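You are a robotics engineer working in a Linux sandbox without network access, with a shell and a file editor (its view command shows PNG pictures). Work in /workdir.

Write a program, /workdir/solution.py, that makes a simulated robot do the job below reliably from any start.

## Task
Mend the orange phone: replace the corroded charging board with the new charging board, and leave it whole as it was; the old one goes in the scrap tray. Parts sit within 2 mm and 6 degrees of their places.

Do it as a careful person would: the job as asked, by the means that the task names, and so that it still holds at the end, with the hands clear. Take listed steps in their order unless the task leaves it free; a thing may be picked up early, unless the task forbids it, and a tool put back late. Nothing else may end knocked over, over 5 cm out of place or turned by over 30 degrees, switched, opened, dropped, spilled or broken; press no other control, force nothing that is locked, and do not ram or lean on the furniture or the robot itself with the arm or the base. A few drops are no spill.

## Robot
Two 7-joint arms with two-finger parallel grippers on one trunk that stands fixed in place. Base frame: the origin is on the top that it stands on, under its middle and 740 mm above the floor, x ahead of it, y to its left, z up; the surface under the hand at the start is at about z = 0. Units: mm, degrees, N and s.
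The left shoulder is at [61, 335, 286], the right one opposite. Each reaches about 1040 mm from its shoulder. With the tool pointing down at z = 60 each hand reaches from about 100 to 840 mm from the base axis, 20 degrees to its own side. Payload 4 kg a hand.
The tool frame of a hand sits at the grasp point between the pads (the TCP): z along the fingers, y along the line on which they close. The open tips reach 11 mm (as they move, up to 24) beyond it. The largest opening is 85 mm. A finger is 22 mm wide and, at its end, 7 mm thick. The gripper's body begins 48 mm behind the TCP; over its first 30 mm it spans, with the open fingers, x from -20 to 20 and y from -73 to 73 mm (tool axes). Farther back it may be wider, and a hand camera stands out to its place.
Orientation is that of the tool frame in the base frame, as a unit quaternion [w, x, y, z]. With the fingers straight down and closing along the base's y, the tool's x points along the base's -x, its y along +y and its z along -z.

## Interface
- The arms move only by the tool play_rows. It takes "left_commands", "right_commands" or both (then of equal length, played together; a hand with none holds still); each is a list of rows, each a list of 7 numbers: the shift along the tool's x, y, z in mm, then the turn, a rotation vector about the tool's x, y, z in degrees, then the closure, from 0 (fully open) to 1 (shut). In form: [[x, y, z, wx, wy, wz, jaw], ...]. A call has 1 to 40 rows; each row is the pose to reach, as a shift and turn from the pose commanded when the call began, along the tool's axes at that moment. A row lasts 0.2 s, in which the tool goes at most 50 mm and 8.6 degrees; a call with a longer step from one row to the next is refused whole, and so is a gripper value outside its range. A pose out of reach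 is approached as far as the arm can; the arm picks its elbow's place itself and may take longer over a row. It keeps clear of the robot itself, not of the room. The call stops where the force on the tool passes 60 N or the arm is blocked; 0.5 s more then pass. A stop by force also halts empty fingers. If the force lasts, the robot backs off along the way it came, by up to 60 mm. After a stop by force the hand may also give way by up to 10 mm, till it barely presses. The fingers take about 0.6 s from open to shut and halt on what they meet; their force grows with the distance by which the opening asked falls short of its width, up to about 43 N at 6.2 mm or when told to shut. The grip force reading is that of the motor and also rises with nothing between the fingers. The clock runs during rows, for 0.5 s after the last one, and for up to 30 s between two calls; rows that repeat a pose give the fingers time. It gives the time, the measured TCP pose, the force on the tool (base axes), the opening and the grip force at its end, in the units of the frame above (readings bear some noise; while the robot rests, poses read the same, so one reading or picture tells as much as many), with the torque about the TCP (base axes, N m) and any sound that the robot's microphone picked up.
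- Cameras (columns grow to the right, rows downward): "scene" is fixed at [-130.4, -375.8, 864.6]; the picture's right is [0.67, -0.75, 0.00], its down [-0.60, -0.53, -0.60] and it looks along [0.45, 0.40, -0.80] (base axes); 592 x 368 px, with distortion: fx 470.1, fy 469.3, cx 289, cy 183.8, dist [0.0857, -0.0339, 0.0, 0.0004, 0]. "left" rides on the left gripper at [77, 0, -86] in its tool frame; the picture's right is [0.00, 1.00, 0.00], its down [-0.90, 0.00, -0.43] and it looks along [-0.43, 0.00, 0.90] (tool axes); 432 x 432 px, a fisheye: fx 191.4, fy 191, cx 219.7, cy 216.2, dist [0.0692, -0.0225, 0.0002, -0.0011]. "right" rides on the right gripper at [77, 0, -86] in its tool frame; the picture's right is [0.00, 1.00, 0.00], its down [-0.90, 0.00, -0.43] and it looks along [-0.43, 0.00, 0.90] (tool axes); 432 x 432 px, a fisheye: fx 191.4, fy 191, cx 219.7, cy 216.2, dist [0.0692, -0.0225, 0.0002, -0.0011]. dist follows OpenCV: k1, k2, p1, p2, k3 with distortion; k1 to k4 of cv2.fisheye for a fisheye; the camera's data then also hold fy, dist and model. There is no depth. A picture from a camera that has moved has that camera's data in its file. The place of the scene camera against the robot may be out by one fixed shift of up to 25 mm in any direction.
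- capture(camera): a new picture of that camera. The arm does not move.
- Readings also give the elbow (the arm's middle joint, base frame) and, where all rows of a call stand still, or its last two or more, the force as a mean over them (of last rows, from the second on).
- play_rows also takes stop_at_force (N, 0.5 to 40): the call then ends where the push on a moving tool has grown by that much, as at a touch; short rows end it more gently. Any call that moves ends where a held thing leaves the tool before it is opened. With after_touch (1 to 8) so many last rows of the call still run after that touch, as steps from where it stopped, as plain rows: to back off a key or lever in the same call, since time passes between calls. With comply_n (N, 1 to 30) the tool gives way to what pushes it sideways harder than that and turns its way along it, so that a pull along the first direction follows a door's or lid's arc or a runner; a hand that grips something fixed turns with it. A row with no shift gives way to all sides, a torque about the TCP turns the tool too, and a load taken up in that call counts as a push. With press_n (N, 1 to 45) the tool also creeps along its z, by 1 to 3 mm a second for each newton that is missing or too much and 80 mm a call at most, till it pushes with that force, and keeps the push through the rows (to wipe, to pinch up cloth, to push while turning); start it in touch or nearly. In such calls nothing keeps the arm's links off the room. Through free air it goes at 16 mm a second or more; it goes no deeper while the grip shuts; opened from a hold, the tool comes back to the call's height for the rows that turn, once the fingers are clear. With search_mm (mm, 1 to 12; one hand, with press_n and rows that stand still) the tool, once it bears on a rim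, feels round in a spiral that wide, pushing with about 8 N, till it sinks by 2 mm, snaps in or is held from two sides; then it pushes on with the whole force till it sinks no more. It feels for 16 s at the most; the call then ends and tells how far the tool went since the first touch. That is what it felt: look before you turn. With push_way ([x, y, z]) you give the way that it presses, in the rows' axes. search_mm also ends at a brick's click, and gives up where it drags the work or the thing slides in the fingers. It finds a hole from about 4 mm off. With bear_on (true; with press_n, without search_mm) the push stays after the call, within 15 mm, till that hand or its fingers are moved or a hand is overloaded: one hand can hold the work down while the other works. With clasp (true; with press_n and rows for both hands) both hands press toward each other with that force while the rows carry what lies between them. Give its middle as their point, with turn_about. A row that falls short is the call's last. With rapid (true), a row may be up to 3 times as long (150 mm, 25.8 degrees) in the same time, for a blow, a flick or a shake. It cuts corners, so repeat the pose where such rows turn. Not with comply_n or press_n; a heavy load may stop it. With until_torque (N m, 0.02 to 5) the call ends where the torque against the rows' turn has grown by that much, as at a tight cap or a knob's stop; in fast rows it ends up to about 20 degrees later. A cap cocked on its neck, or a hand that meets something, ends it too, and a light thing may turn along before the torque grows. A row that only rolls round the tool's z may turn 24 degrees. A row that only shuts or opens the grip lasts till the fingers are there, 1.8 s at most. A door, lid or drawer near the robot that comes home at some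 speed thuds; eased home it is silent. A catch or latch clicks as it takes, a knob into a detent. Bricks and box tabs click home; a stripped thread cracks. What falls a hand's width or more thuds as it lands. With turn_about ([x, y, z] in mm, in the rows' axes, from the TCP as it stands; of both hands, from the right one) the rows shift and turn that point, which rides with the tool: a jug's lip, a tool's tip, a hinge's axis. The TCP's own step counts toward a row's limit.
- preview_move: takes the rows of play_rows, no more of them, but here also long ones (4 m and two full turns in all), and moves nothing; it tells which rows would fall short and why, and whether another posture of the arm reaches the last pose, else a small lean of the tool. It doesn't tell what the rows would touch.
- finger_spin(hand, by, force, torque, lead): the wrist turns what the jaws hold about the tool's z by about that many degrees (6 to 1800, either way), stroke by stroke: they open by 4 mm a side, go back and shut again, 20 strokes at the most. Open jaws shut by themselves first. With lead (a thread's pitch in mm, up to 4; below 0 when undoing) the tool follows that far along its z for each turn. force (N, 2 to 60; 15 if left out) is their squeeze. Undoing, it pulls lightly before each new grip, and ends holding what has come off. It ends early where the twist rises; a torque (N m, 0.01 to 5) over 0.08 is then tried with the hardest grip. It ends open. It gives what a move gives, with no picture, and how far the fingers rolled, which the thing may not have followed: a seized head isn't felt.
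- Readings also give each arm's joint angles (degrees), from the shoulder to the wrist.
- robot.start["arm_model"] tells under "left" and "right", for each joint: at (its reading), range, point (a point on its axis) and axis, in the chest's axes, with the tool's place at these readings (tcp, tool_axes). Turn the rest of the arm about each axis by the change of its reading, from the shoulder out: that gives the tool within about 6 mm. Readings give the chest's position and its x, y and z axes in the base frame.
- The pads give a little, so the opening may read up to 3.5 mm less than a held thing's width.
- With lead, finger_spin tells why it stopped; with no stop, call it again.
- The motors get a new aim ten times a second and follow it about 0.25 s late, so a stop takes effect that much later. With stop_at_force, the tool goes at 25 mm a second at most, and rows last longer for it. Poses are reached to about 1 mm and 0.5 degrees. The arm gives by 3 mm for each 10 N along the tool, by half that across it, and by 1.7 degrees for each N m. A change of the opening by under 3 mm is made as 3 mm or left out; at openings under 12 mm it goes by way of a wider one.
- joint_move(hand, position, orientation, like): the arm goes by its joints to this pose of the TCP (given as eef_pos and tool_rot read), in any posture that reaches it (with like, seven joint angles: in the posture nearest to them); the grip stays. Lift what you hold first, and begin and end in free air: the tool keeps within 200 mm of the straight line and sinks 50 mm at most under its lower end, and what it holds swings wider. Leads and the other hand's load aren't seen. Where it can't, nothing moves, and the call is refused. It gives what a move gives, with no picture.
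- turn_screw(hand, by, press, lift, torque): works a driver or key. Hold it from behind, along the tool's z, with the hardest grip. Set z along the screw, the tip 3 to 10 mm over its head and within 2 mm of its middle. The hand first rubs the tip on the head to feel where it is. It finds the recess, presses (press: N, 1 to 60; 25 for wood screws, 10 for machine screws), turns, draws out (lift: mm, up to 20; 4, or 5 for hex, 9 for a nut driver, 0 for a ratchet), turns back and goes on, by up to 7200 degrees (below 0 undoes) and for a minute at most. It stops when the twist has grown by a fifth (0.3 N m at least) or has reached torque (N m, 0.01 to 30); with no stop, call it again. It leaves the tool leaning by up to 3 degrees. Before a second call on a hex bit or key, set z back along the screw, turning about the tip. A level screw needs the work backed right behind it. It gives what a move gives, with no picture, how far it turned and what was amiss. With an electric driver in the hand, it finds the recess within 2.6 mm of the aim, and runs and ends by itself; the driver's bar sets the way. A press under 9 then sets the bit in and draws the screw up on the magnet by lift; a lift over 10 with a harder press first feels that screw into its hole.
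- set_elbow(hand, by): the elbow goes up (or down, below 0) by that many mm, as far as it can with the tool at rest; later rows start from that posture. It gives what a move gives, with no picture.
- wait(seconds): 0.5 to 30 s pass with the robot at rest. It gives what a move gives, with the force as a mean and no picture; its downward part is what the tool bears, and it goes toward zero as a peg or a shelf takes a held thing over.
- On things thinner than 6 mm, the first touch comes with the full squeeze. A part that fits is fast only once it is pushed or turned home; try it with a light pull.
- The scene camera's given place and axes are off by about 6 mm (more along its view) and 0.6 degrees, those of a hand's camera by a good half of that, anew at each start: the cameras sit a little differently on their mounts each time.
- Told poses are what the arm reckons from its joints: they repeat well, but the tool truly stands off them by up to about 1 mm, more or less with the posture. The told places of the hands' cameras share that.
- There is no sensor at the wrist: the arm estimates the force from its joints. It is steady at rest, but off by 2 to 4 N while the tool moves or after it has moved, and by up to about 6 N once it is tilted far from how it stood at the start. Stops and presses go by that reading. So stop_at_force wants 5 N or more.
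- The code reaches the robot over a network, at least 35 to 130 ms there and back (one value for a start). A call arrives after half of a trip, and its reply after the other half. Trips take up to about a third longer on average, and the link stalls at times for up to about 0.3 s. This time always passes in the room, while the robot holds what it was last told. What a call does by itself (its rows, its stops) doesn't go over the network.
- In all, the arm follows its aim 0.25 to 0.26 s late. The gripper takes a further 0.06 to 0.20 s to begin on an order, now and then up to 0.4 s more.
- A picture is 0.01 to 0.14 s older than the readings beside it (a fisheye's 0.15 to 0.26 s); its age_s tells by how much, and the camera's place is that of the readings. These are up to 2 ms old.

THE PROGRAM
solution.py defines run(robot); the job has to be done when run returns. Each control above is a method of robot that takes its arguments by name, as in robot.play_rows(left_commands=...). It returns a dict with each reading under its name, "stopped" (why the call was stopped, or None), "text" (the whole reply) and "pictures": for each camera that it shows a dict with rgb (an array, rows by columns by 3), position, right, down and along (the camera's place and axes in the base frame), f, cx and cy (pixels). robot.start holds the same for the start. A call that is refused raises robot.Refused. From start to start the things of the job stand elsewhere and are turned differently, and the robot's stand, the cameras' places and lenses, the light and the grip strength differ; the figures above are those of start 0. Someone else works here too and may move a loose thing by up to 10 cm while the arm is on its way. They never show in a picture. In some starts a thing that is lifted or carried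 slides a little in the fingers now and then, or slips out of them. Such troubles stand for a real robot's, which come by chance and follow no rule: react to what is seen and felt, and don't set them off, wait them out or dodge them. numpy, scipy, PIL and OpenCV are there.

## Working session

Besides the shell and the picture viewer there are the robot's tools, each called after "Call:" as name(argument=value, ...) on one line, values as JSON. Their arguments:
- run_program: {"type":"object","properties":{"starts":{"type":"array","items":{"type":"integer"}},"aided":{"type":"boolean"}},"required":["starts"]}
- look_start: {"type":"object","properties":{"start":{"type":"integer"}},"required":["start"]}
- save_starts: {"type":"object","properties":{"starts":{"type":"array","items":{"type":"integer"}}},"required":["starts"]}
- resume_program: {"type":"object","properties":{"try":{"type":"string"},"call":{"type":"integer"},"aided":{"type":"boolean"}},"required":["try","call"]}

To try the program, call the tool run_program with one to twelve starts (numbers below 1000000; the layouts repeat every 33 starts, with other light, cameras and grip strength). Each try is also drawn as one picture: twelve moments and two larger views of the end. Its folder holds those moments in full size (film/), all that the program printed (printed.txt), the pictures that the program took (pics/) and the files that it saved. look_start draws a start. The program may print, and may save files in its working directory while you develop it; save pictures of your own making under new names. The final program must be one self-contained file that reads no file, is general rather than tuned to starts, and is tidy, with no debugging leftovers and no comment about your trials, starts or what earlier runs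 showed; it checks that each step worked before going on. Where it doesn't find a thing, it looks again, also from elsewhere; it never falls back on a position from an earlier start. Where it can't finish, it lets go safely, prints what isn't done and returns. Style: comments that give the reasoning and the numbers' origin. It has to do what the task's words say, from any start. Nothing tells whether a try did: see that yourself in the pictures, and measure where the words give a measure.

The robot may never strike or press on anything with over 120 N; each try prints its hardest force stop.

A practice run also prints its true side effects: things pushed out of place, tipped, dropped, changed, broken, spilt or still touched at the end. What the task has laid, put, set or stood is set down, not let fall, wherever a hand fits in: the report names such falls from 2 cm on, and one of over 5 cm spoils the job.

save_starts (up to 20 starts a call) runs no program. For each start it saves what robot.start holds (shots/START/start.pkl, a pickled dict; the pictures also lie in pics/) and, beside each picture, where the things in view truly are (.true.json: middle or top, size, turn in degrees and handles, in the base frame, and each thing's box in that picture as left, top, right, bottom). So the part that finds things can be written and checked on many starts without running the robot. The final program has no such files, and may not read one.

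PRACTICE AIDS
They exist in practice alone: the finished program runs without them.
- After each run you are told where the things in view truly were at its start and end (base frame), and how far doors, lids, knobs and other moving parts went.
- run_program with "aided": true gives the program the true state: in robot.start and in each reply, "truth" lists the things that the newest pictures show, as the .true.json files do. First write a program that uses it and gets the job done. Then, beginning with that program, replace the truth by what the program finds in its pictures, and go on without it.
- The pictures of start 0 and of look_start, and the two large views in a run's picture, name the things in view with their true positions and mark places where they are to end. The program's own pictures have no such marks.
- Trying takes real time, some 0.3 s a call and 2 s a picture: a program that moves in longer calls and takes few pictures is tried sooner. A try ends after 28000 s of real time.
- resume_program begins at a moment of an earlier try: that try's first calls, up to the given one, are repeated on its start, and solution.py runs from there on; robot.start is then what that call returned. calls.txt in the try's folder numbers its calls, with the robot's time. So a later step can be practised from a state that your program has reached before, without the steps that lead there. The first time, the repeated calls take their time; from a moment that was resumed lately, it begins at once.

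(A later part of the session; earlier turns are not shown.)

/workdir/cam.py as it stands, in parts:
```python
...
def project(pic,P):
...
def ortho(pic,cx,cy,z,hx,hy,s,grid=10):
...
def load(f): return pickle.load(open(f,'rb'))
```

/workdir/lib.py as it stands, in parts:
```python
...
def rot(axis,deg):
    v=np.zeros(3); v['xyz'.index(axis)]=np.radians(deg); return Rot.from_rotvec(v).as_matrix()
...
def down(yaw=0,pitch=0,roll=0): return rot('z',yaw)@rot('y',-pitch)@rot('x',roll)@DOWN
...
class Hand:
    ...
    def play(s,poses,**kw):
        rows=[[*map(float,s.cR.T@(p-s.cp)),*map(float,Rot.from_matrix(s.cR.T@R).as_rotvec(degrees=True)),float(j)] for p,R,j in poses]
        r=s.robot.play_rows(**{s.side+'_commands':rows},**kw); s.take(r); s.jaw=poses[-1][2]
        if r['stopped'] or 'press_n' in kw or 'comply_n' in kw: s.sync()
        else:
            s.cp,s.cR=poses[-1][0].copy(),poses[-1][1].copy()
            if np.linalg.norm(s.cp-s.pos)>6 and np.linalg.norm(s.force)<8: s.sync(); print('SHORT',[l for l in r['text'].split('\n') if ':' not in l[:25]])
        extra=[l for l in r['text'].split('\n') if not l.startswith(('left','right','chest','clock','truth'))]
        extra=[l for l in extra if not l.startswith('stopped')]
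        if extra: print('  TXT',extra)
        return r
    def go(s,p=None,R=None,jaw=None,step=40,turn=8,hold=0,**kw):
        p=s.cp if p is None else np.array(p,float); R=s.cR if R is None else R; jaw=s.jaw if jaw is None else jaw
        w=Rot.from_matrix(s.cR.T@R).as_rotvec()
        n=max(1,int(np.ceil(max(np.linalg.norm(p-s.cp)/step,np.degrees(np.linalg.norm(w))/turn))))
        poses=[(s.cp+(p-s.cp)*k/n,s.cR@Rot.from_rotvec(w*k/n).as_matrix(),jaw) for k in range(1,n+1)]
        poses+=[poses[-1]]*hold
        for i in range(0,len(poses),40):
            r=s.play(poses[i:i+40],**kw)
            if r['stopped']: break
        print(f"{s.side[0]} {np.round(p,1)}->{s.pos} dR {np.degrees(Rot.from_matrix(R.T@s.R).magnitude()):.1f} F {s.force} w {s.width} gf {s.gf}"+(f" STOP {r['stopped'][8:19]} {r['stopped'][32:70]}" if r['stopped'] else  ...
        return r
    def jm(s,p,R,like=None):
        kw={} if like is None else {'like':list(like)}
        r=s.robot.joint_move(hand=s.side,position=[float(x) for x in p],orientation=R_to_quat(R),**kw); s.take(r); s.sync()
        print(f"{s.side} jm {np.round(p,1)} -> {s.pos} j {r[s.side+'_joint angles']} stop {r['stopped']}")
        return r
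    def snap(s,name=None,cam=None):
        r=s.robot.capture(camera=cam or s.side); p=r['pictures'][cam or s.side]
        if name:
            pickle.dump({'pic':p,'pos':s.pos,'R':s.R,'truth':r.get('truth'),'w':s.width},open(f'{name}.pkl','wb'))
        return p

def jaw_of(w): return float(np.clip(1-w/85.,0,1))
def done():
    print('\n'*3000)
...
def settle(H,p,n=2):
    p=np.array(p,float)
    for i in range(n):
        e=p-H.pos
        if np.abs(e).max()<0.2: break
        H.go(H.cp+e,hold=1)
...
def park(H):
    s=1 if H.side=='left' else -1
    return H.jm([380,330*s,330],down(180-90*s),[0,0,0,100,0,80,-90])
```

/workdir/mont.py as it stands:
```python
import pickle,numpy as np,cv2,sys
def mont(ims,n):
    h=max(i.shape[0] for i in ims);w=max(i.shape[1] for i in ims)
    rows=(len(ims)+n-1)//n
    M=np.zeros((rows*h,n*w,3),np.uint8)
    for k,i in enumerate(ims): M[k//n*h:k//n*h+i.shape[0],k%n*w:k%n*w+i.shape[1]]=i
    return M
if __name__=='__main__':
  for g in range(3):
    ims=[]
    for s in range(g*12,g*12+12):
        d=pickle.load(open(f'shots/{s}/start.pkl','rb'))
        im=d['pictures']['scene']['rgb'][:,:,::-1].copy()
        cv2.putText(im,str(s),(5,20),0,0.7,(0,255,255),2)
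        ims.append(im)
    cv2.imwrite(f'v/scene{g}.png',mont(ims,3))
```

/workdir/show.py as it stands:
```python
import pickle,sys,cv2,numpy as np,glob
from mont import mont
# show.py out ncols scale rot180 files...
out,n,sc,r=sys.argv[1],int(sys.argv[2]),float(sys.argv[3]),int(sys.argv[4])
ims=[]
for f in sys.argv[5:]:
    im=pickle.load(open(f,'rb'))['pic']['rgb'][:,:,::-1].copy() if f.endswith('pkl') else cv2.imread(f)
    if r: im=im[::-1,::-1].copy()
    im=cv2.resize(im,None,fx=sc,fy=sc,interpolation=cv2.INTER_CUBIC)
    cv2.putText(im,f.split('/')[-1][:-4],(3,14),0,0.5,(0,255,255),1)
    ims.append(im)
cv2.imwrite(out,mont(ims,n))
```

View /workdir/v/a.png

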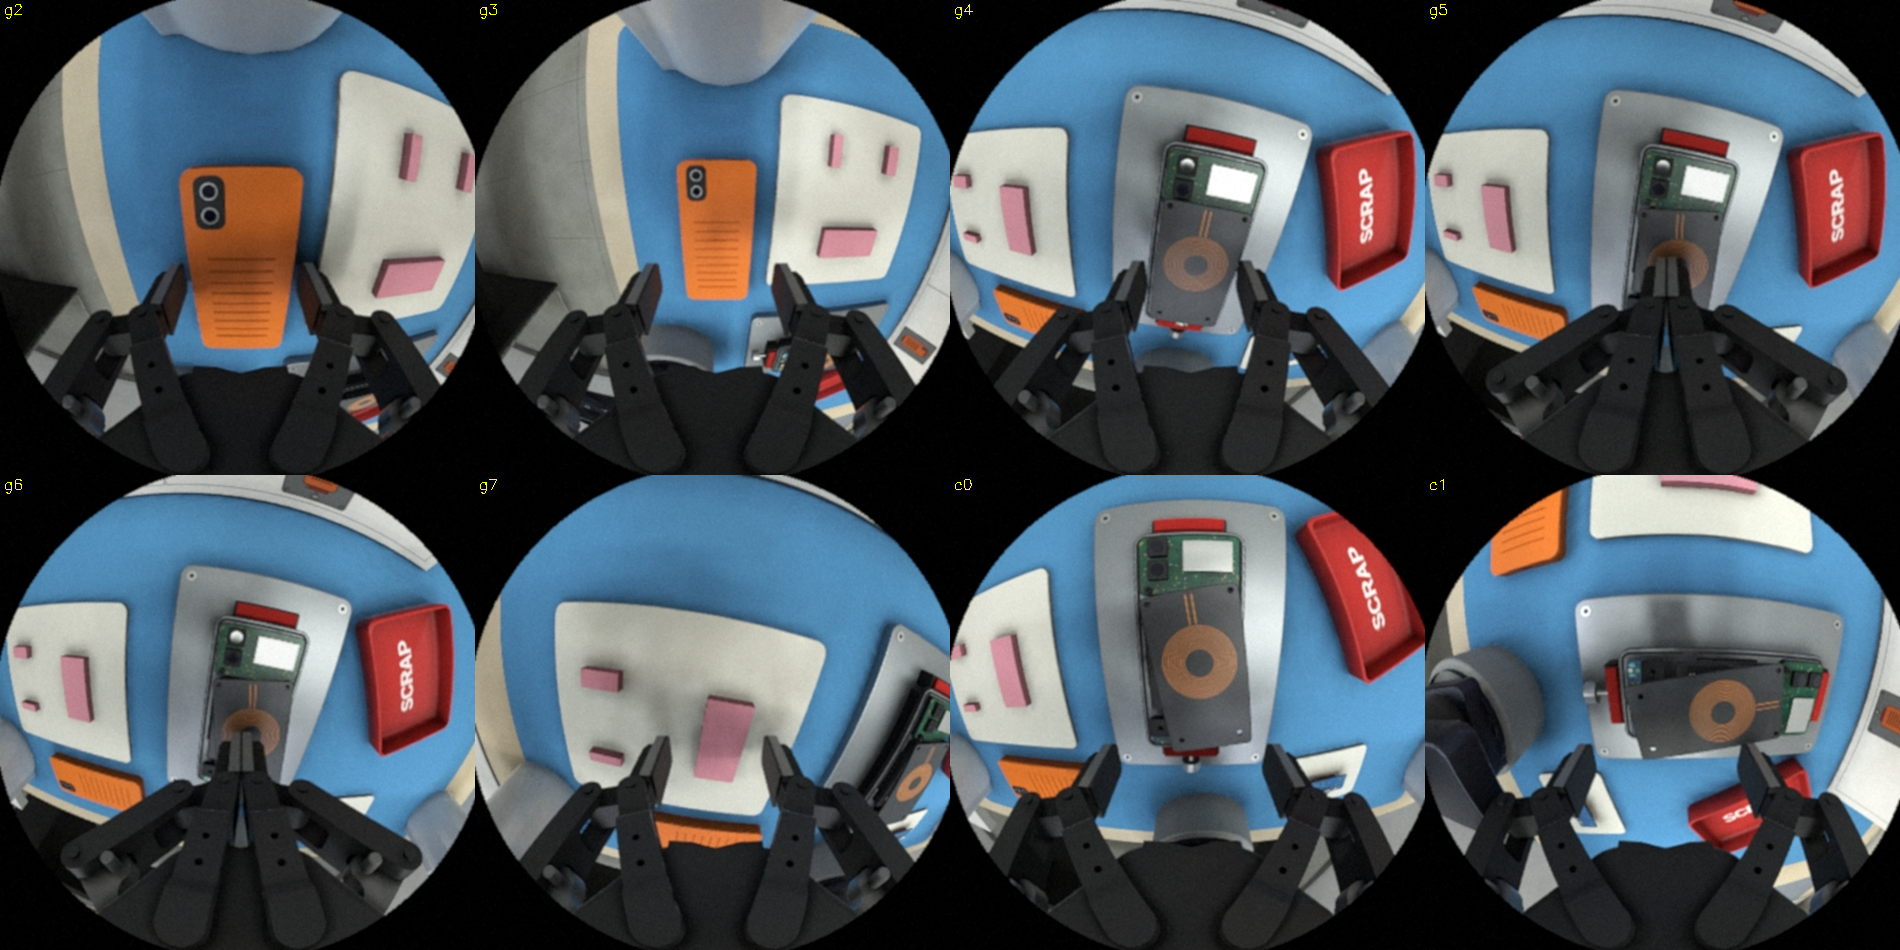

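```bash
cd /workdir; python3 - <<'E'
s=open('lib.py').read()
s=s.replace("[0,0,0,100,0,80,-90])","[0,0,0,100,0,80,90])").replace("not l.startswith('stopped')","not l.startswith('stop')")
s=s.replace("""        print(f"{s.side[0]} {np""","""        if r['stopped'] and 'blocked' in r['stopped']: print(r['stopped'],r[s.side+'_joint angles']); done(); raise SystemExit
        print(f"{s.side[0]} {np""")
open('lib.py','w').write(s)
E
cat > e4.py <<'E'
def run(robot):
    L=Hand(robot,'left'); R=Hand(robot,'right')
    L.go([400,330,340]); R.go([400,-330,340])
    park(L); park(R)
    R.jm([220,-60,250],down(-180),[60,10,0,110,0,60,-60]); r=R.go([187,10,70],jaw=jaw_of(68)); print(r['right_joint angles'])
    R.go([187,10,51],step=8,hold=2)
    R.go(jaw=1,hold=5); 
    R.go([187,10,70],step=2); R.snap('g1')
    r=R.go([177,160,70]); print(r['right_joint angles']); r=R.go([55,165,70],down(-90)); print(r['right_joint angles'])
    R.go([55,165,30]); R.go([55,165,15],step=2,stop_at_force=5)
    R.go(jaw=jaw_of(68),hold=4); R.snap('g2'); R.go([55,165,80]); R.snap('g3')
    r=R.go([177,160,80],down(180)); print(r['right_joint angles']); r=R.go([178,10,80],jaw=jaw_of(56),hold=2); print(r['right_joint angles'])
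    R.go([178,10,59],step=8,hold=2); R.go([178,10,45],step=1,stop_at_force=5)
    R.go([178,10,55],hold=2); R.snap('g4')
    R.go(jaw=1,hold=5); R.snap('g5')
    for z in [58,61,70]: R.go([178,10,z],hold=1,step=2)
    R.snap('g6')
    R.go([178,163,70]); R.go([178,163,40]); R.go([178,163,25],step=2,stop_at_force=5)
    R.go(jaw=jaw_of(56),hold=4); R.snap('g7'); R.go([178,163,80],jaw=0)
    for k,(p,Ro) in enumerate([([130,10,58],down(180)),([150,-20,58],down(-90)),([150,10,70],down(-90,15))]):
        r=R.go(p,Ro,hold=2); R.snap(f'c{k}'); print(r['right_joint angles'])
    done()
E
cat lib.py e4.py > solution.py; cat > last.sh <<'E'
d=$(ls -d /workdir/runs/* | tail -1); grep -v '^$' $d/printed.txt | cut -c1-${1:-200}; tail -1 $d/calls.txt; echo $d
E
```

```text
(no output)
```

Call:
run_program(starts=[0], aided=true)

```text
start 0: the program ran to its end; ended at 73 s after 42 calls; force stops 0; side effects: none; picture: runs/008_start0/film.png
truly, at the start (base frame, mm): new charging board middle [61.0, -123.0, 15.0], turned -82.0 degrees; phone body middle [187.0, 10.0, 31.0], turned -90.0 degrees; orange back cover middle [187.0, 10.0, 34.0], turned -90.0 degrees; scrap tray top [241.0, -125.0, 4.0], turned 31.0 degrees; leaflet middle [437.0, 94.0, 133.0], turned -91.0 degrees; scrap tray middle [241.0, -125.0, 12.0], turned 31.0 degrees; parts board middle [177.0, 195.0, 7.0], turned -90.0 degrees
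truly, at the end (base frame, mm): rugged phone battery middle [184.0, 10.0, 32.0], turned -90.0 degrees; new charging board middle [61.0, -123.0, 15.0], turned -82.0 degrees; loudspeaker box middle [142.0, 10.0, 35.0], turned -90.0 degrees; coil plate middle [178.0, 163.0, 14.0], turned -90.0 degrees; phone body middle [187.0, 10.0, 31.0], turned -90.0 degrees; orange back cover middle [56.0, 165.0, 6.0], turned 0.0 degrees; corroded charging board middle [138.0, 10.0, 34.0], turned -90.0 degrees; scrap tray top [241.0, -125.0, 4.0], turned 31.0 degrees; parts board middle [61.0, -123.0, 7.0], turned -82.0 degrees; scrap tray middle [241.0, -125.0, 12.0], turned 31.0 degrees; parts board middle [177.0, 195.0, 7.0], turned -90.0 degrees; leaflet middle [437.0, 94.0, 133.0], turned -91.0 degrees
```

```bash
cd /workdir; sh last.sh; d=$(ls -d runs/* | tail -1); python3 show.py v/a.png 3 1.1 0 $d/g[4-7].pkl $d/c[01].pkl
```

```text
l [400. 330. 340.]->[399.7 330.3 339.7] dR 0.1 F [-0.2 -0.4 -1.6] w 85.1 gf 0.0
r [ 400. -330.  340.]->[ 398.7 -329.8  339.9] dR 0.3 F [ 1.7  0.4 -0.2] w 85.1 gf 0.0
left jm [380 330 330] -> [380.3 330.1 329.6] j [-11.4, 2.2, -11.4, 100.2, 0.3, 77.7, 90.0] stop None
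right jm [ 380 -330  330] -> [ 380.3 -330.   329.6] j [-6.4, 1.9, -6.4, 100.5, 0.3, 77.5, 90.1] stop None
right jm [220 -60 250] -> [220.1 -59.8 249.9] j [52.7, 5.0, -6.8, 112.6, 0.5, 62.3, -59.5] stop None
r [187.  10.  70.]->[187.5   9.1  69.7] dR 0.3 F [ 0.6 -0.8  1.2] w 68.0 gf 0.0
[67.0, 29.6, -2.9, 120.7, 2.7, 29.9, -71.6]
r [187.  10.  51.]->[187.6   9.5  50.6] dR 0.0 F [0.6 0.5 1.3] w 68.0 gf 0.2
r [187.  10.  51.]->[187.6   9.8  51. ] dR 0.1 F [0.7 0.5 1.4] w 57.9 gf 42.5
  TXT ['heard: pop']
r [187.  10.  70.]->[187.7   9.4  70.1] dR 0.2 F [ 0.6  0.4 -0.5] w 57.9 gf 41.9
r [177. 160.  70.]->[178.  160.3  69.8] dR 0.3 F [ 2.4 -0.6 -0.9] w 57.9 gf 42.6
[75.2, 41.9, -1.7, 92.6, 1.5, 45.7, -77.4]
r [ 55. 165.  70.]->[ 55.7 164.8  69.2] dR 0.5 F [2.3 0.9 1. ] w 57.9 gf 42.3
[75.6, 43.8, -24.2, 94.1, 23.2, 47.2, -20.4]
r [ 55. 165.  30.]->[ 56.1 165.1  29.7] dR 0.4 F [1.9 0.5 0.7] w 57.9 gf 42.2
r [ 55. 165.  15.]->[ 56.4 164.9  23.1] dR 0.3 F [1.4 0.5 1.8] w 57.9 gf 42.4 STOP in row 5 (r he force on the tool changed by as muc
r [ 56.4 164.9  23.1]->[ 56.4 165.   23.1] dR 0.0 F [1.3 0.8 1.8] w 68.0 gf 0.1
r [ 55. 165.  80.]->[ 54.3 165.1  80.7] dR 0.1 F [1.7 0.  0.2] w 68.0 gf 0.0
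r [177. 160.  80.]->[176.3 159.8  80. ] dR 0.4 F [ 1.7  0.4 -0.4] w 68.0 gf 0.2
[75.6, 40.7, -1.1, 92.5, 0.5, 46.8, -77.0]
r [178.  10.  80.]->[177.4   9.8  79.7] dR 0.4 F [ 0.4  1.  -0.1] w 56.0 gf 0.0
[69.2, 27.9, -1.7, 120.9, 0.9, 31.3, -71.6]
r [178.  10.  59.]->[176.8   9.2  58.4] dR 0.4 F [1.3 0.  1.2] w 56.0 gf 0.0
r [178.  10.  45.]->[177.   10.1  47.5] dR 0.4 F [ 1.8 -0.2  2. ] w 56.0 gf 0.4 STOP in row 14 ( the force on the tool changed by as mu
r [178.  10.  55.]->[178.5   9.4  55.2] dR 0.1 F [ 1.7 -0.1 -0.1] w 56.0 gf 0.0
r [178.  10.  55.]->[178.5   9.3  55.3] dR 0.0 F [ 1.6 -0.6  2.8] w 48.0 gf 42.8
r [178.  10.  58.]->[178.3   9.4  57.3] dR 0.0 F [ 2.   0.2 -0.5] w 48.0 gf 42.8
r [178.  10.  61.]->[178.1   9.2  60.6] dR 0.0 F [ 2.1  0.1 -0.8] w 48.0 gf 42.7
r [178.  10.  70.]->[178.5   9.6  69.4] dR 0.1 F [ 1.7  0.7 -0.3] w 48.0 gf 42.8
r [178. 163.  70.]->[178.1 162.9  69.1] dR 0.1 F [ 0.7  0.4 -0.5] w 48.0 gf 42.8
r [178. 163.  40.]->[178.3 162.6  40.1] dR 0.2 F [ 1.9 -0.4 -0.8] w 48.0 gf 43.3
r [178. 163.  25.]->[178.7 163.   31.6] dR 0.1 F [1.8 0.6 0.1] w 48.0 gf 42.6 STOP in row 7 (r he force on the tool changed by as muc
r [178.7 163.   31.6]->[178.7 163.   31.6] dR 0.1 F [ 1.6  0.4 -0.2] w 56.8 gf 0.0
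r [178. 163.  80.]->[178.1 162.1  80.2] dR 0.2 F [ 1.5 -0.5 -0.1] w 85.1 gf 0.0
r [130.  10.  58.]->[129.9   9.4  57.8] dR 0.3 F [1.4 1.1 0.1] w 85.1 gf 0.0
[78.2, 30.0, 0.0, 124.1, 0.1, 26.1, -78.4]
r [150. -20.  58.]->[149.9 -21.1  57.9] dR 0.4 F [2.  0.9 1. ] w 85.1 gf 0.1
[55.9, 30.7, -23.8, 128.3, 28.9, 25.9, -13.1]
r [150.  10.  70.]->[149.6   9.5  69.9] dR 0.4 F [ 1.2 -0.7 -0.4] w 85.1 gf 0.0
[63.9, 38.1, -20.4, 108.4, 18.9, 51.9, -5.8]
42 72.6 s capture
/workdir/runs/008_start0
```

View /workdir/v/a.png

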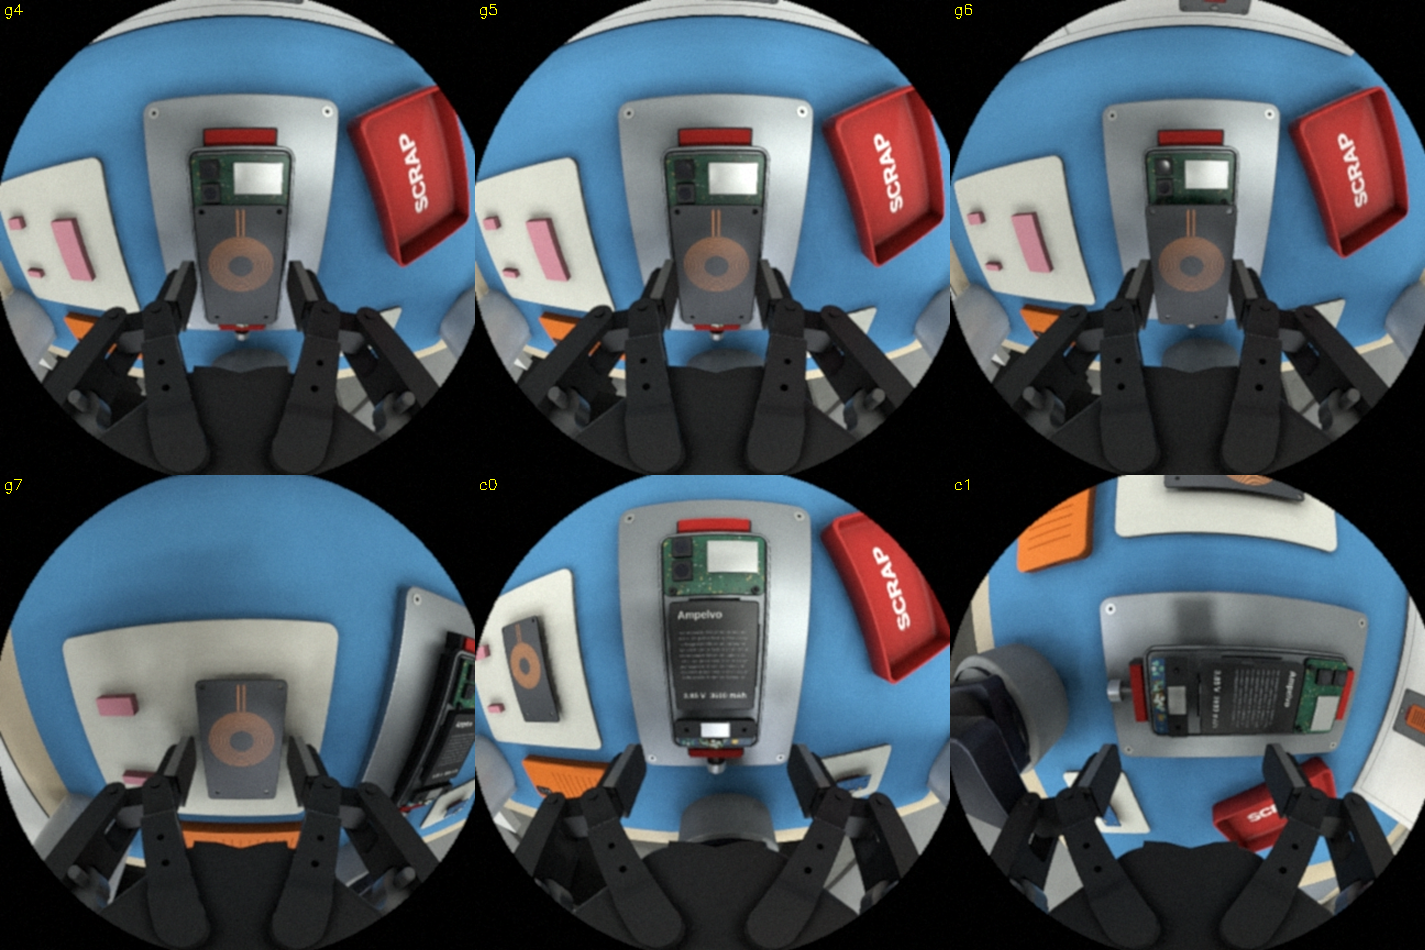

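```bash
cd /workdir; cat > e5.py <<'E'
def run(robot):
    L=Hand(robot,'left'); R=Hand(robot,'right')
    R.go([142,10,70],down(180),jaw=jaw_of(52),hold=2)
    R.go([142,10,58],step=8,hold=2); R.go([142,10,45],step=1,stop_at_force=5)
    R.go([142,10,58],hold=2,jaw=jaw_of(56));
    R.go([142,10,53.5],hold=2); R.snap('g0')
    R.go(jaw=1,hold=5); R.snap('g1')
    for z in [57,60,70]: R.go([142,10,z],hold=1,step=2)
    R.snap('g2')
    R.go([207,241,70]); R.go([207,241,40]); R.go([207,241,25],step=2,stop_at_force=5)
    R.go(jaw=jaw_of(56),hold=4); R.snap('g3'); R.go([207,241,80],jaw=0)
    for k,(p,Ro) in enumerate([([130,10,55],down(180)),([138,-50,50],down(-90,-10)),([138,-40,50],down(-90,0))]):
        r=R.go(p,Ro,hold=2); R.snap(f'c{k}')
    R.go([220,-60,250],down(180)); park(R)
    L.jm([220,60,250],down(180),[60,10,0,110,0,60,-60]); r=L.go([138,10,70],jaw=jaw_of(54)); print(r['left_joint angles'])
    L.go([138,10,58],step=8,hold=2); L.go([138,10,45],step=1,stop_at_force=5)
    L.go([138,10,52.5],hold=2); L.snap('g4')
    L.go(jaw=1,hold=5); L.snap('g5')
    for z in [55,58,61,70]: L.go([138,10,z],hold=1,step=2)
    L.snap('g6')
    L.go([241,-125,70]); L.go([241,-125,35]); L.go([241,-125,15],step=2,stop_at_force=5)
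    L.go(jaw=jaw_of(54),hold=4); L.snap('g7'); L.go([241,-125,80],jaw=0)
    for k,(p,Ro) in enumerate([([130,10,50],down(180)),([138,70,45],down(90,-10)),([138,10,50],down(90,0)),([150,10,60],down(90,30))]):
        r=L.go(p,Ro,hold=2); L.snap(f'd{k}')
    L.go([150,-100,80],down(180)); r=L.go([61,-123,60],down(188),hold=2); print(r['left_joint angles']); L.snap('n0')
    done()
E
cat lib.py e5.py > solution.py
```

```text
(no output)
```

Call:
resume_program(try="runs/008_start0", call=42, aided=true)

```text
start 0: the program ran to its end; ended at 165 s after 56 calls; force stops 0; side effects: none; picture: runs/009_start0/film.png
truly, at the start (base frame, mm): new charging board middle [61.0, -123.0, 15.0], turned -82.0 degrees; phone body middle [187.0, 10.0, 31.0], turned -90.0 degrees; orange back cover middle [187.0, 10.0, 34.0], turned -90.0 degrees; scrap tray top [241.0, -125.0, 4.0], turned 31.0 degrees; leaflet middle [437.0, 94.0, 133.0], turned -91.0 degrees; scrap tray middle [241.0, -125.0, 12.0], turned 31.0 degrees; parts board middle [177.0, 195.0, 7.0], turned -90.0 degrees
truly, at the end (base frame, mm): rugged phone battery middle [184.0, 10.0, 32.0], turned -90.0 degrees; new charging board middle [61.0, -123.0, 15.0], turned -82.0 degrees; loudspeaker box middle [207.0, 241.0, 15.0], turned -90.0 degrees; coil plate middle [178.0, 163.0, 14.0], turned -90.0 degrees; phone body middle [187.0, 10.0, 31.0], turned -90.0 degrees; orange back cover middle [56.0, 165.0, 6.0], turned 0.0 degrees; corroded charging board middle [241.0, -125.0, 6.0], turned -90.0 degrees; scrap tray top [241.0, -125.0, 4.0], turned 31.0 degrees; parts board middle [61.0, -123.0, 7.0], turned -82.0 degrees; scrap tray middle [241.0, -125.0, 12.0],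 turned 31.0 degrees; parts board middle [177.0, 195.0, 7.0], turned -90.0 degrees; leaflet middle [437.0, 94.0, 133.0], turned -91.0 degrees
```

```bash
cd /workdir; sh last.sh 120; d=$(ls -d runs/* | tail -1); python3 show.py v/a.png 4 1.05 0 $d/g[23567].pkl $d/c0.pkl $d/d0.pkl $d/n0.pkl
```

```text
r [142.  10.  70.]->[141.8  10.5  69.9] dR 0.1 F [1.3 1.6 0.3] w 52.5 gf 0.0
r [142.  10.  58.]->[141.7   9.9  58.4] dR 0.2 F [0.6 0.3 0.9] w 52.5 gf 0.0
r [142.  10.  45.]->[141.9  10.8  49.7] dR 0.2 F [0.  0.8 1.5] w 52.5 gf 0.4 STOP in row 12 ( the force on the tool chan
r [142.  10.  58.]->[142.    8.6  57.8] dR 0.0 F [-0.1  1.1 -0.3] w 56.3 gf 0.0
r [142.   10.   53.5]->[142.2   9.   53.3] dR 0.0 F [0.8 0.5 0.5] w 56.3 gf 0.1
r [142.   10.   53.5]->[142.2   9.3  53.3] dR 0.0 F [1.  0.7 0.4] w 48.0 gf 42.5
r [142.  10.  57.]->[142.2   9.4  57.1] dR 0.0 F [ 1.2 -0.3  0.1] w 48.0 gf 41.9
r [142.  10.  60.]->[142.    9.4  59.5] dR 0.0 F [ 1.5 -0.5 -0.2] w 48.0 gf 43.0
r [142.  10.  70.]->[142.1   9.8  69.8] dR 0.0 F [ 1.5  0.1 -0.3] w 48.0 gf 42.8
r [207. 241.  70.]->[207.7 240.3  68.4] dR 0.1 F [0.7 0.2 1.2] w 48.0 gf 42.7
r [207. 241.  40.]->[207.7 240.7  40.8] dR 0.1 F [0.7 0.6 1.4] w 48.0 gf 42.3
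r [207. 241.  25.]->[207.4 240.6  35.2] dR 0.0 F [1.1 0.8 1.7] w 48.0 gf 42.9 STOP in row 5 (r he force on the tool chan
r [207.4 240.6  35.2]->[207.4 240.6  35.2] dR 0.0 F [1.2 0.7 1.3] w 56.3 gf 0.0
r [207. 241.  80.]->[206.7 241.   80.5] dR 0.0 F [ 1.1  1.3 -0.2] w 85.1 gf 0.0
r [130.  10.  55.]->[129.8   9.2  55.7] dR 0.2 F [1.9 0.2 0.4] w 85.1 gf 0.1
r [138. -50.  50.]->[137.4 -50.6  50.4] dR 0.1 F [ 0.5 -0.1  0.5] w 85.1 gf 0.0
r [138. -40.  50.]->[137.3 -40.2  50.1] dR 0.3 F [ 1.1 -0.9  0.9] w 85.1 gf 0.1
r [220. -60. 250.]->[219.9 -60.3 251.3] dR 0.1 F [ 0.3  0.1 -0.7] w 85.1 gf 0.1
right jm [ 380 -330  330] -> [ 380.5 -329.8  329.9] j [6.1, 1.6, 6.7, 100.7, -0.3, 77.6, 90.7] stop None
left jm [220  60 250] -> [219.8  59.9 249.7] j [55.2, 5.0, -4.4, 112.6, 0.6, 62.5, -59.8] stop None
l [138.  10.  70.]->[137.6  10.   70.4] dR 0.1 F [ 0.2  1.2 -0.5] w 54.4 gf 0.0
[73.5, 26.9, -3.6, 126.5, 3.9, 26.8, -80.1]
l [138.  10.  58.]->[137.5   9.9  58.6] dR 0.0 F [ 0.9 -0.2  0.6] w 54.4 gf 0.0
l [138.  10.  45.]->[137.7   9.8  48.3] dR 0.0 F [0.  0.6 1.6] w 54.4 gf 0.1 STOP in row 13 ( he force on the tool chang
l [138.   10.   52.5]->[138.2   9.4  52.4] dR 0.0 F [-0.3  0.2 -0.3] w 54.4 gf 0.0
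l [138.   10.   52.5]->[138.2   9.5  52.2] dR 0.0 F [-0.3  0.2 -0.1] w 46.1 gf 42.3
l [138.  10.  55.]->[138.1   9.8  54.5] dR 0.0 F [-0.4 -0.6 -1.2] w 46.1 gf 42.8
l [138.  10.  58.]->[138.1   9.9  58. ] dR 0.0 F [ 0.   0.8 -1.8] w 46.1 gf 42.7
l [138.  10.  61.]->[138.2  10.2  60.8] dR 0.0 F [-1.   0.1 -1.4] w 46.1 gf 42.7
l [138.  10.  70.]->[137.3   9.5  69.9] dR 0.1 F [ 0.4  0.9 -2.2] w 46.1 gf 42.5
l [ 241. -125.   70.]->[ 241.8 -124.8   69.5] dR 0.3 F [-0.1  0.1 -1.1] w 46.1 gf 43.0
l [ 241. -125.   35.]->[ 240.6 -125.1   35.2] dR 0.1 F [0.6 0.6 0. ] w 46.1 gf 43.1
l [ 241. -125.   15.]->[ 241.3 -124.8   25.9] dR 0.0 F [-0.8  1.4  1.4] w 46.1 gf 42.4 STOP in row 7 (l e force on the t
l [ 241.3 -124.8   25.9]->[ 241.3 -124.8   25.9] dR 0.1 F [-0.9  0.6  0.5] w 54.4 gf 0.0
l [ 241. -125.   80.]->[ 240.7 -125.4   79.5] dR 0.0 F [-0.7  0.6 -1.2] w 85.1 gf 0.0
l [130.  10.  50.]->[129.8  10.   49.7] dR 0.2 F [ 0.5  0.4 -0.2] w 85.1 gf 0.1
l [138.  70.  45.]->[137.8  66.3  45.6] dR 2.7 F [-0.4 -0.6 -2.2] w 85.1 gf 0.0
l [138.  10.  50.]->[140.4   6.9  50. ] dR 2.8 F [-0.7  1.  -0.4] w 85.1 gf 0.0
l [150.  10.  60.]->[153.3   6.8  59.9] dR 2.9 F [0.5 2.1 2.6] w 85.1 gf 0.1
SHORT ["left joints allow a turn about the tool's z of: [320.0, -130.0]"]
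l [ 150. -100.   80.]->[ 157.9 -103.    79.1] dR 2.8 F [-0.3  1.9 -1.1] w 85.1 gf 0.1
l [  61. -123.   60.]->[  61.2 -123.3   59.5] dR 0.3 F [ 0.3  1.9 -1. ] w 85.1 gf 0.0
[55.3, 54.2, -58.0, 102.5, 54.9, 56.8, -144.6]
98 165.1 s capture
/workdir/runs/009_start0
```

View /workdir/v/a.png

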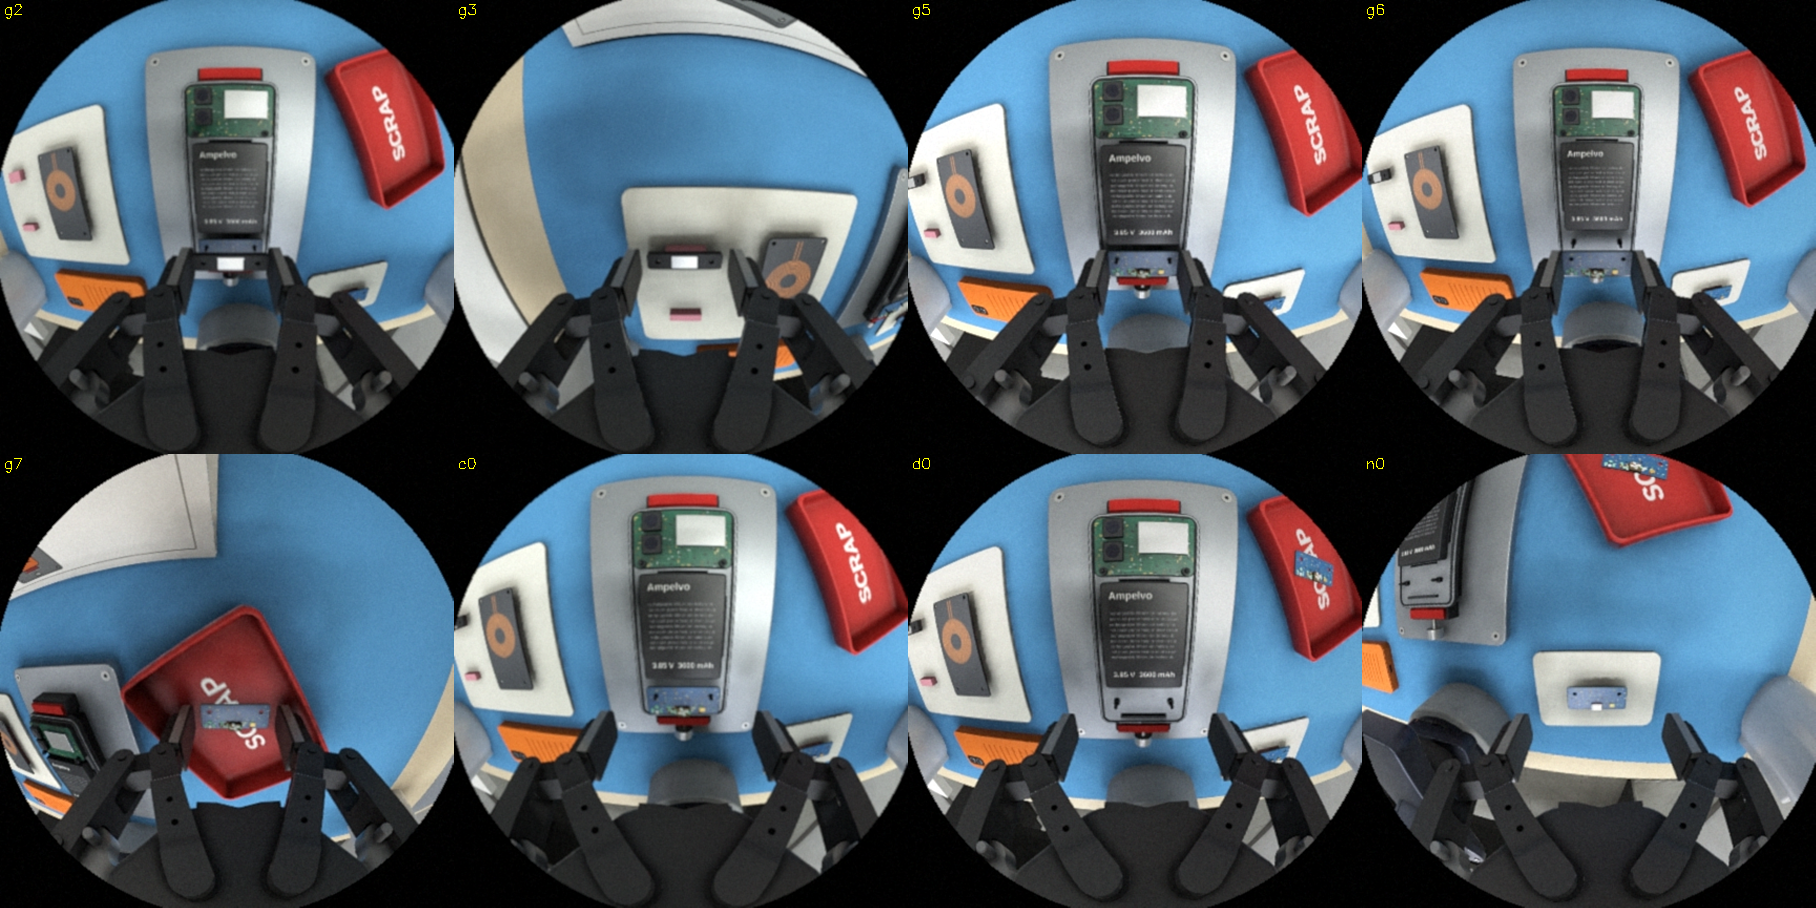

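```bash
cd /workdir; python3 - <<'E'
from cam import *
from mont import mont
d='runs/009_start0/'
def G(im): return (255*(im/255.)**0.7).astype(np.uint8)
def crop(n,P,w,h,s):
    p=load(d+f'{n}.pkl')['pic']; u,v=project(p,P).astype(int)
    im=p['rgb'][max(0,v-h):v+h,max(0,u-w):u+w,::-1]
    return G(cv2.resize(im,None,fx=s,fy=s,interpolation=cv2.INTER_CUBIC))
ims=[G(ortho(load(d+'c1.pkl')['pic'],140,10,33,20,32,9,5)),G(ortho(load(d+'d1.pkl')['pic'],140,10,33,20,32,9,5)),G(ortho(load(d+'n0.pkl')['pic'],61,-123,14,20,32,9,5)),
 crop('d2',[140,10,33],40,25,7),crop('d3',[140,10,33],40,25,7),crop('d0',[140,10,33],40,25,7),
 crop('g2',[142,10,53],40,25,7),crop('g6',[138,10,50],40,25,7),crop('d3',[218,10,33],40,25,7)]
cv2.imwrite('v/a.png',mont(ims,3))
E
```

```text
(no output)
```

View /workdir/v/a.png

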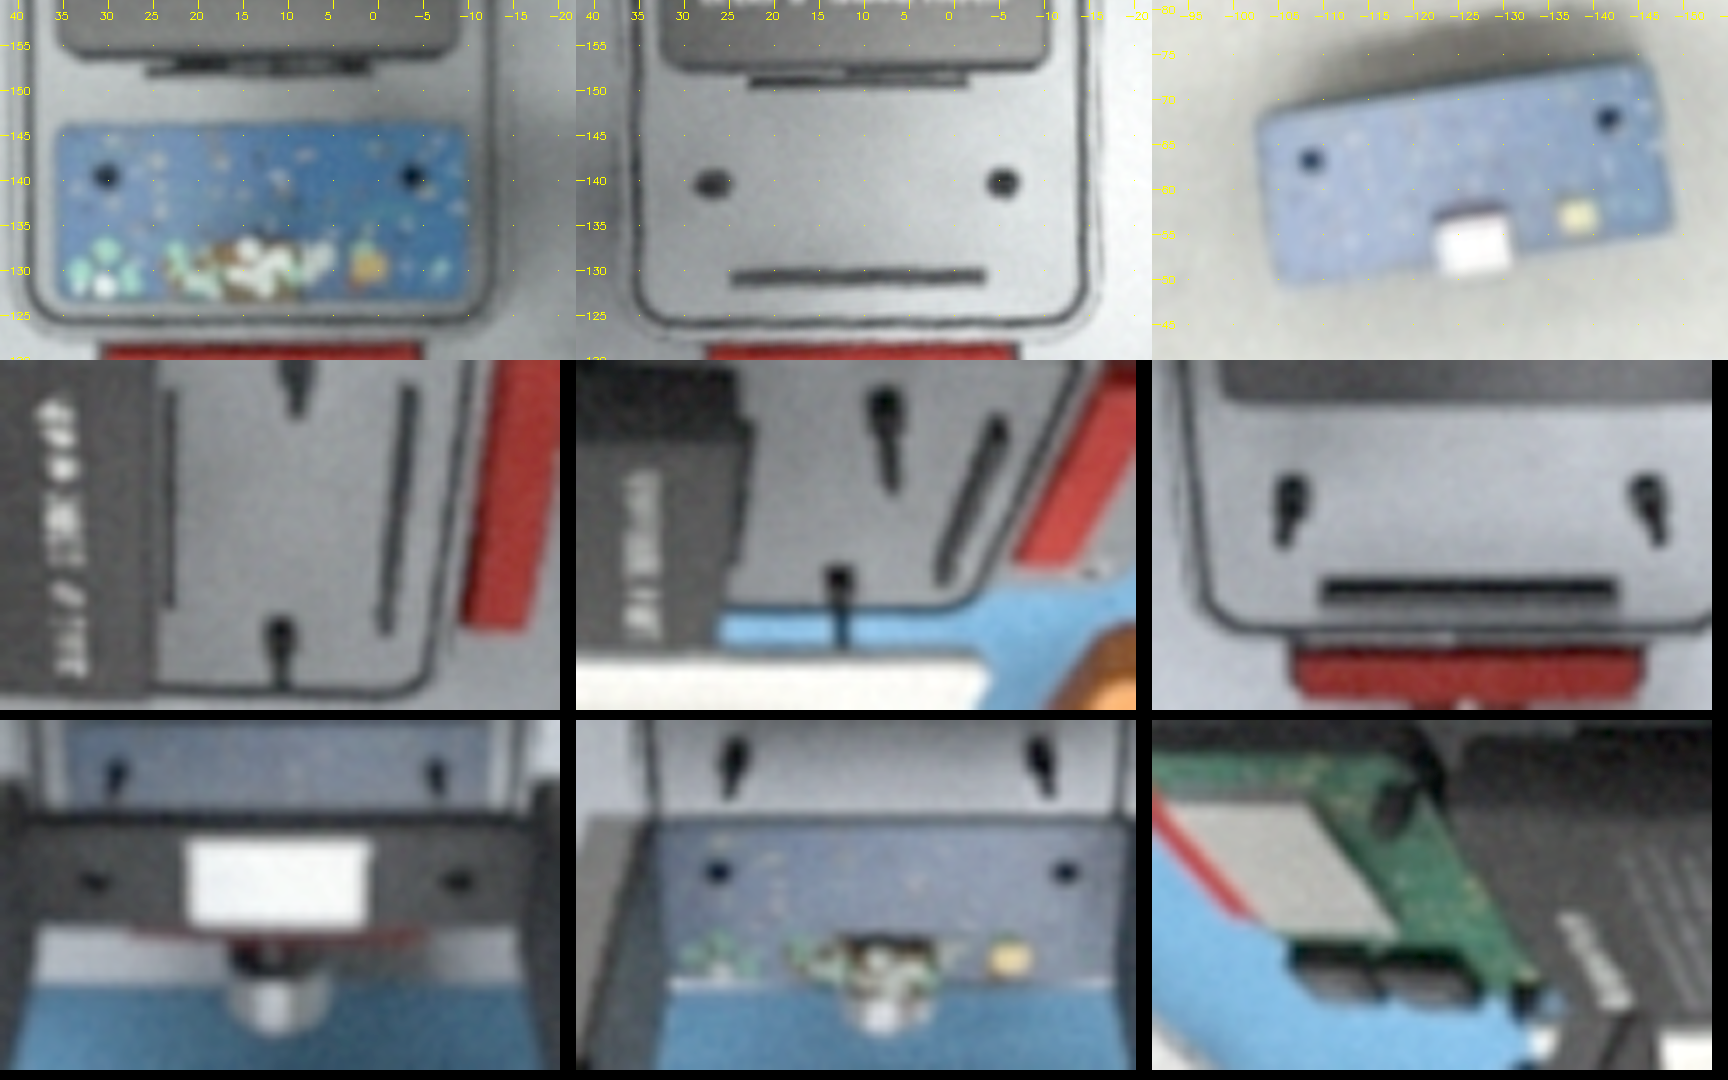

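```bash
cd /workdir; sed -i 's/^        print(f"{s.side\[0\]} {np/        if not QUIET[0]: print(f"{s.side[0]} {np/; s/^LOG=\[\]/QUIET=[False]/' lib.py
cat > e6.py <<'E'
def run(robot):
    L=Hand(robot,'left')
    u=rot('z',8)@np.array([4.,0,0]); p=np.array([61,-123,33.2])+u
    L.go(p+[0,0,8],jaw=jaw_of(54),hold=2); L.go(p,hold=2); settle(L,p,3); L.snap('g0')
    L.go(jaw=1,hold=5); L.snap('g1'); L.go(p+[0,0,35],step=10); L.snap('g2')
    L.go([150,-100,68],down(180)); r=L.go([142,10,68]); print(r['left_joint angles']); L.snap('g3')
    QUIET[0]=True
    j=np.array(r['left_joint angles'])
    for ax in range(3):
      out=[]
      for d in [0,.25,.5,.75,1,1.25,1.5,1.75,2,1.75,1.5,1.25,1,.75,.5,.25,0]:
        q=np.array([142,10,68.]); q[ax]+=d; L.go(q); out.append(np.round(L.pos-[142,10,68],1).tolist())
      print(ax,out)
    done()
E
cat lib.py e6.py > solution.py
```

```text
(no output)
```

Call:
resume_program(try="runs/009_start0", call=98)

```text
start 0: the program ran to its end; ended at 216 s after 64 calls; force stops 0; side effects: none; picture: runs/010_start0/film.png
truly, at the start (base frame, mm): new charging board middle [61.0, -123.0, 15.0], turned -82.0 degrees; phone body middle [187.0, 10.0, 31.0], turned -90.0 degrees; orange back cover middle [187.0, 10.0, 34.0], turned -90.0 degrees; scrap tray top [241.0, -125.0, 4.0], turned 31.0 degrees; leaflet middle [437.0, 94.0, 133.0], turned -91.0 degrees; scrap tray middle [241.0, -125.0, 12.0], turned 31.0 degrees; parts board middle [177.0, 195.0, 7.0], turned -90.0 degrees
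truly, at the end (base frame, mm): rugged phone battery middle [278.0, -122.0, 32.0], turned -84.0 degrees; new charging board middle [59.0, -135.0, 15.0], turned -96.0 degrees; loudspeaker box middle [207.0, 241.0, 15.0], turned -90.0 degrees; coil plate middle [178.0, 163.0, 14.0], turned -90.0 degrees; phone body middle [282.0, -121.0, 31.0], turned -84.0 degrees; orange back cover middle [56.0, 165.0, 6.0], turned 0.0 degrees; corroded charging board middle [240.0, -126.0, 35.0], turned -110.0 degrees; scrap tray top [242.0, -125.0, 4.0], turned 31.0 degrees; parts board middle [61.0, -123.0, 7.0], turned -82.0 degrees; scrap tray middle [242.0, -125.0, 12.0], turned 31.0 degrees; parts board middle [177.0, 195.0, 7.0], turned -90.0 degrees; leaflet middle [438.0, 94.0, 133.0], turned -90.0 degrees
```

```bash
cd /workdir; sh last.sh 500
```

```text
l [  65.  -122.4   41.2]->[  65.4 -123.2   41.9] dR 0.0 F [-1.2  1.1  0. ] w 54.4 gf 0.1
l [  65.  -122.4   33.2]->[  64.7 -122.9   34.1] dR 0.0 F [ 0.5  2.1 -1.2] w 54.4 gf 0.0
l [  65.2 -122.    32.3]->[  65.7 -122.4   33. ] dR 0.0 F [ 0.9  1.1 -0.2] w 54.4 gf 0.1
l [  64.5 -122.    32.5]->[  64.9 -123.    32.9] dR 0.0 F [ 1.1  1.3 -0.6] w 54.4 gf 0.1
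l [  64.5 -121.5   32.8]->[  64.8 -122.6   32.8] dR 0.0 F [-0.2  1.   0.2] w 54.4 gf 0.0
l [  64.5 -121.5   32.8]->[  64.7 -122.5   33.4] dR 0.1 F [-0.4  2.1 -1.1] w 46.7 gf 42.2
l [  65.  -122.4   68.2]->[  64.7 -122.    42. ] dR 0.1 F [-0.2  0.6 -1.5] w 0.0 gf 3.2 STOP in row 2 (l e held thing left the tool; the comman
l [ 150. -100.   68.]->[ 150.7 -100.    68.4] dR 0.3 F [ 0.   0.2 -1. ] w 0.0 gf 30.9
l [142.  10.  68.]->[141.5  10.9  68.1] dR 0.4 F [0.1 1.1 0. ] w 0.0 gf 30.3
[48.0, 32.9, -37.3, 126.2, 38.3, 32.1, -114.3]
0 [[-0.4, 0.1, -0.1], [-0.5, 0.1, -0.1], [-0.4, 0.1, 0.0], [1.0, 0.0, 0.1], [1.0, 0.0, 0.1], [1.0, 0.0, 0.1], [1.0, 0.0, 0.1], [1.0, 0.0, 0.1], [1.0, 0.0, 0.1], [1.0, 0.0, 0.1], [1.0, 0.0, 0.1], [1.0, 0.0, 0.1], [1.0, 0.0, 0.1], [1.0, 0.0, 0.1], [1.0, 0.0, 0.1], [1.0, 0.0, 0.1], [-0.5, 0.0, 0.1]]
1 [[-0.4, 0.0, 0.1], [-0.5, 0.0, 0.1], [-0.4, 0.0, 0.1], [0.4, 0.9, -0.2], [0.4, 0.8, -0.1], [0.4, 0.8, -0.1], [0.4, 0.8, -0.1], [-0.4, 1.6, 0.1], [-0.4, 1.6, 0.1], [-0.4, 1.6, 0.0], [-0.4, 1.6, 0.1], [-0.4, 1.6, 0.1], [0.4, 0.7, -0.2], [0.4, 0.7, -0.2], [0.4, 0.6, -0.2], [0.4, 0.6, -0.2], [-0.4, 0.0, -0.3]]
2 [[-0.4, 0.1, -0.3], [-0.4, 0.1, -0.3], [-0.5, -0.1, 0.8], [-0.6, -0.1, 0.8], [-0.6, -0.1, 0.8], [-0.6, -0.1, 0.8], [-0.6, -0.1, 0.8], [-0.3, 0.2, 1.8], [-0.4, 0.2, 1.7], [-0.4, 0.2, 1.7], [-0.4, 0.2, 1.7], [-0.4, 0.2, 1.7], [-0.8, 0.1, 0.8], [-0.7, 0.1, 0.9], [-0.7, 0.1, 0.9], [-0.7, 0.1, 0.9], [-0.7, 0.1, 0.9]]
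162 216.2 s play_rows
/workdir/runs/010_start0
```

```bash
cd /workdir; d=runs/010_start0; ls $d/film; python3 show.py v/a.png 4 1.05 0 $d/g?.pkl; sed -n '97,112p' $d/calls.txt
```

```text
00_72s.png
01_83s.png
02_90s.png
03_103s.png
04_125s.png
05_131s.png
06_146s.png
07_154s.png
08_171s.png
09_191s.png
10_201s.png
11_216s.png
97 162.4 s play_rows
98 162.5 s capture
99 163.8 s play_rows
100 165.0 s play_rows
101 166.0 s play_rows
102 167.1 s play_rows
103 168.1 s play_rows
104 168.2 s capture
105 170.4 s play_rows
106 170.6 s capture
107 171.3 s play_rows
108 171.4 s capture
109 172.7 s play_rows
110 173.9 s play_rows
111 174.0 s capture
112 174.9 s play_rows
```

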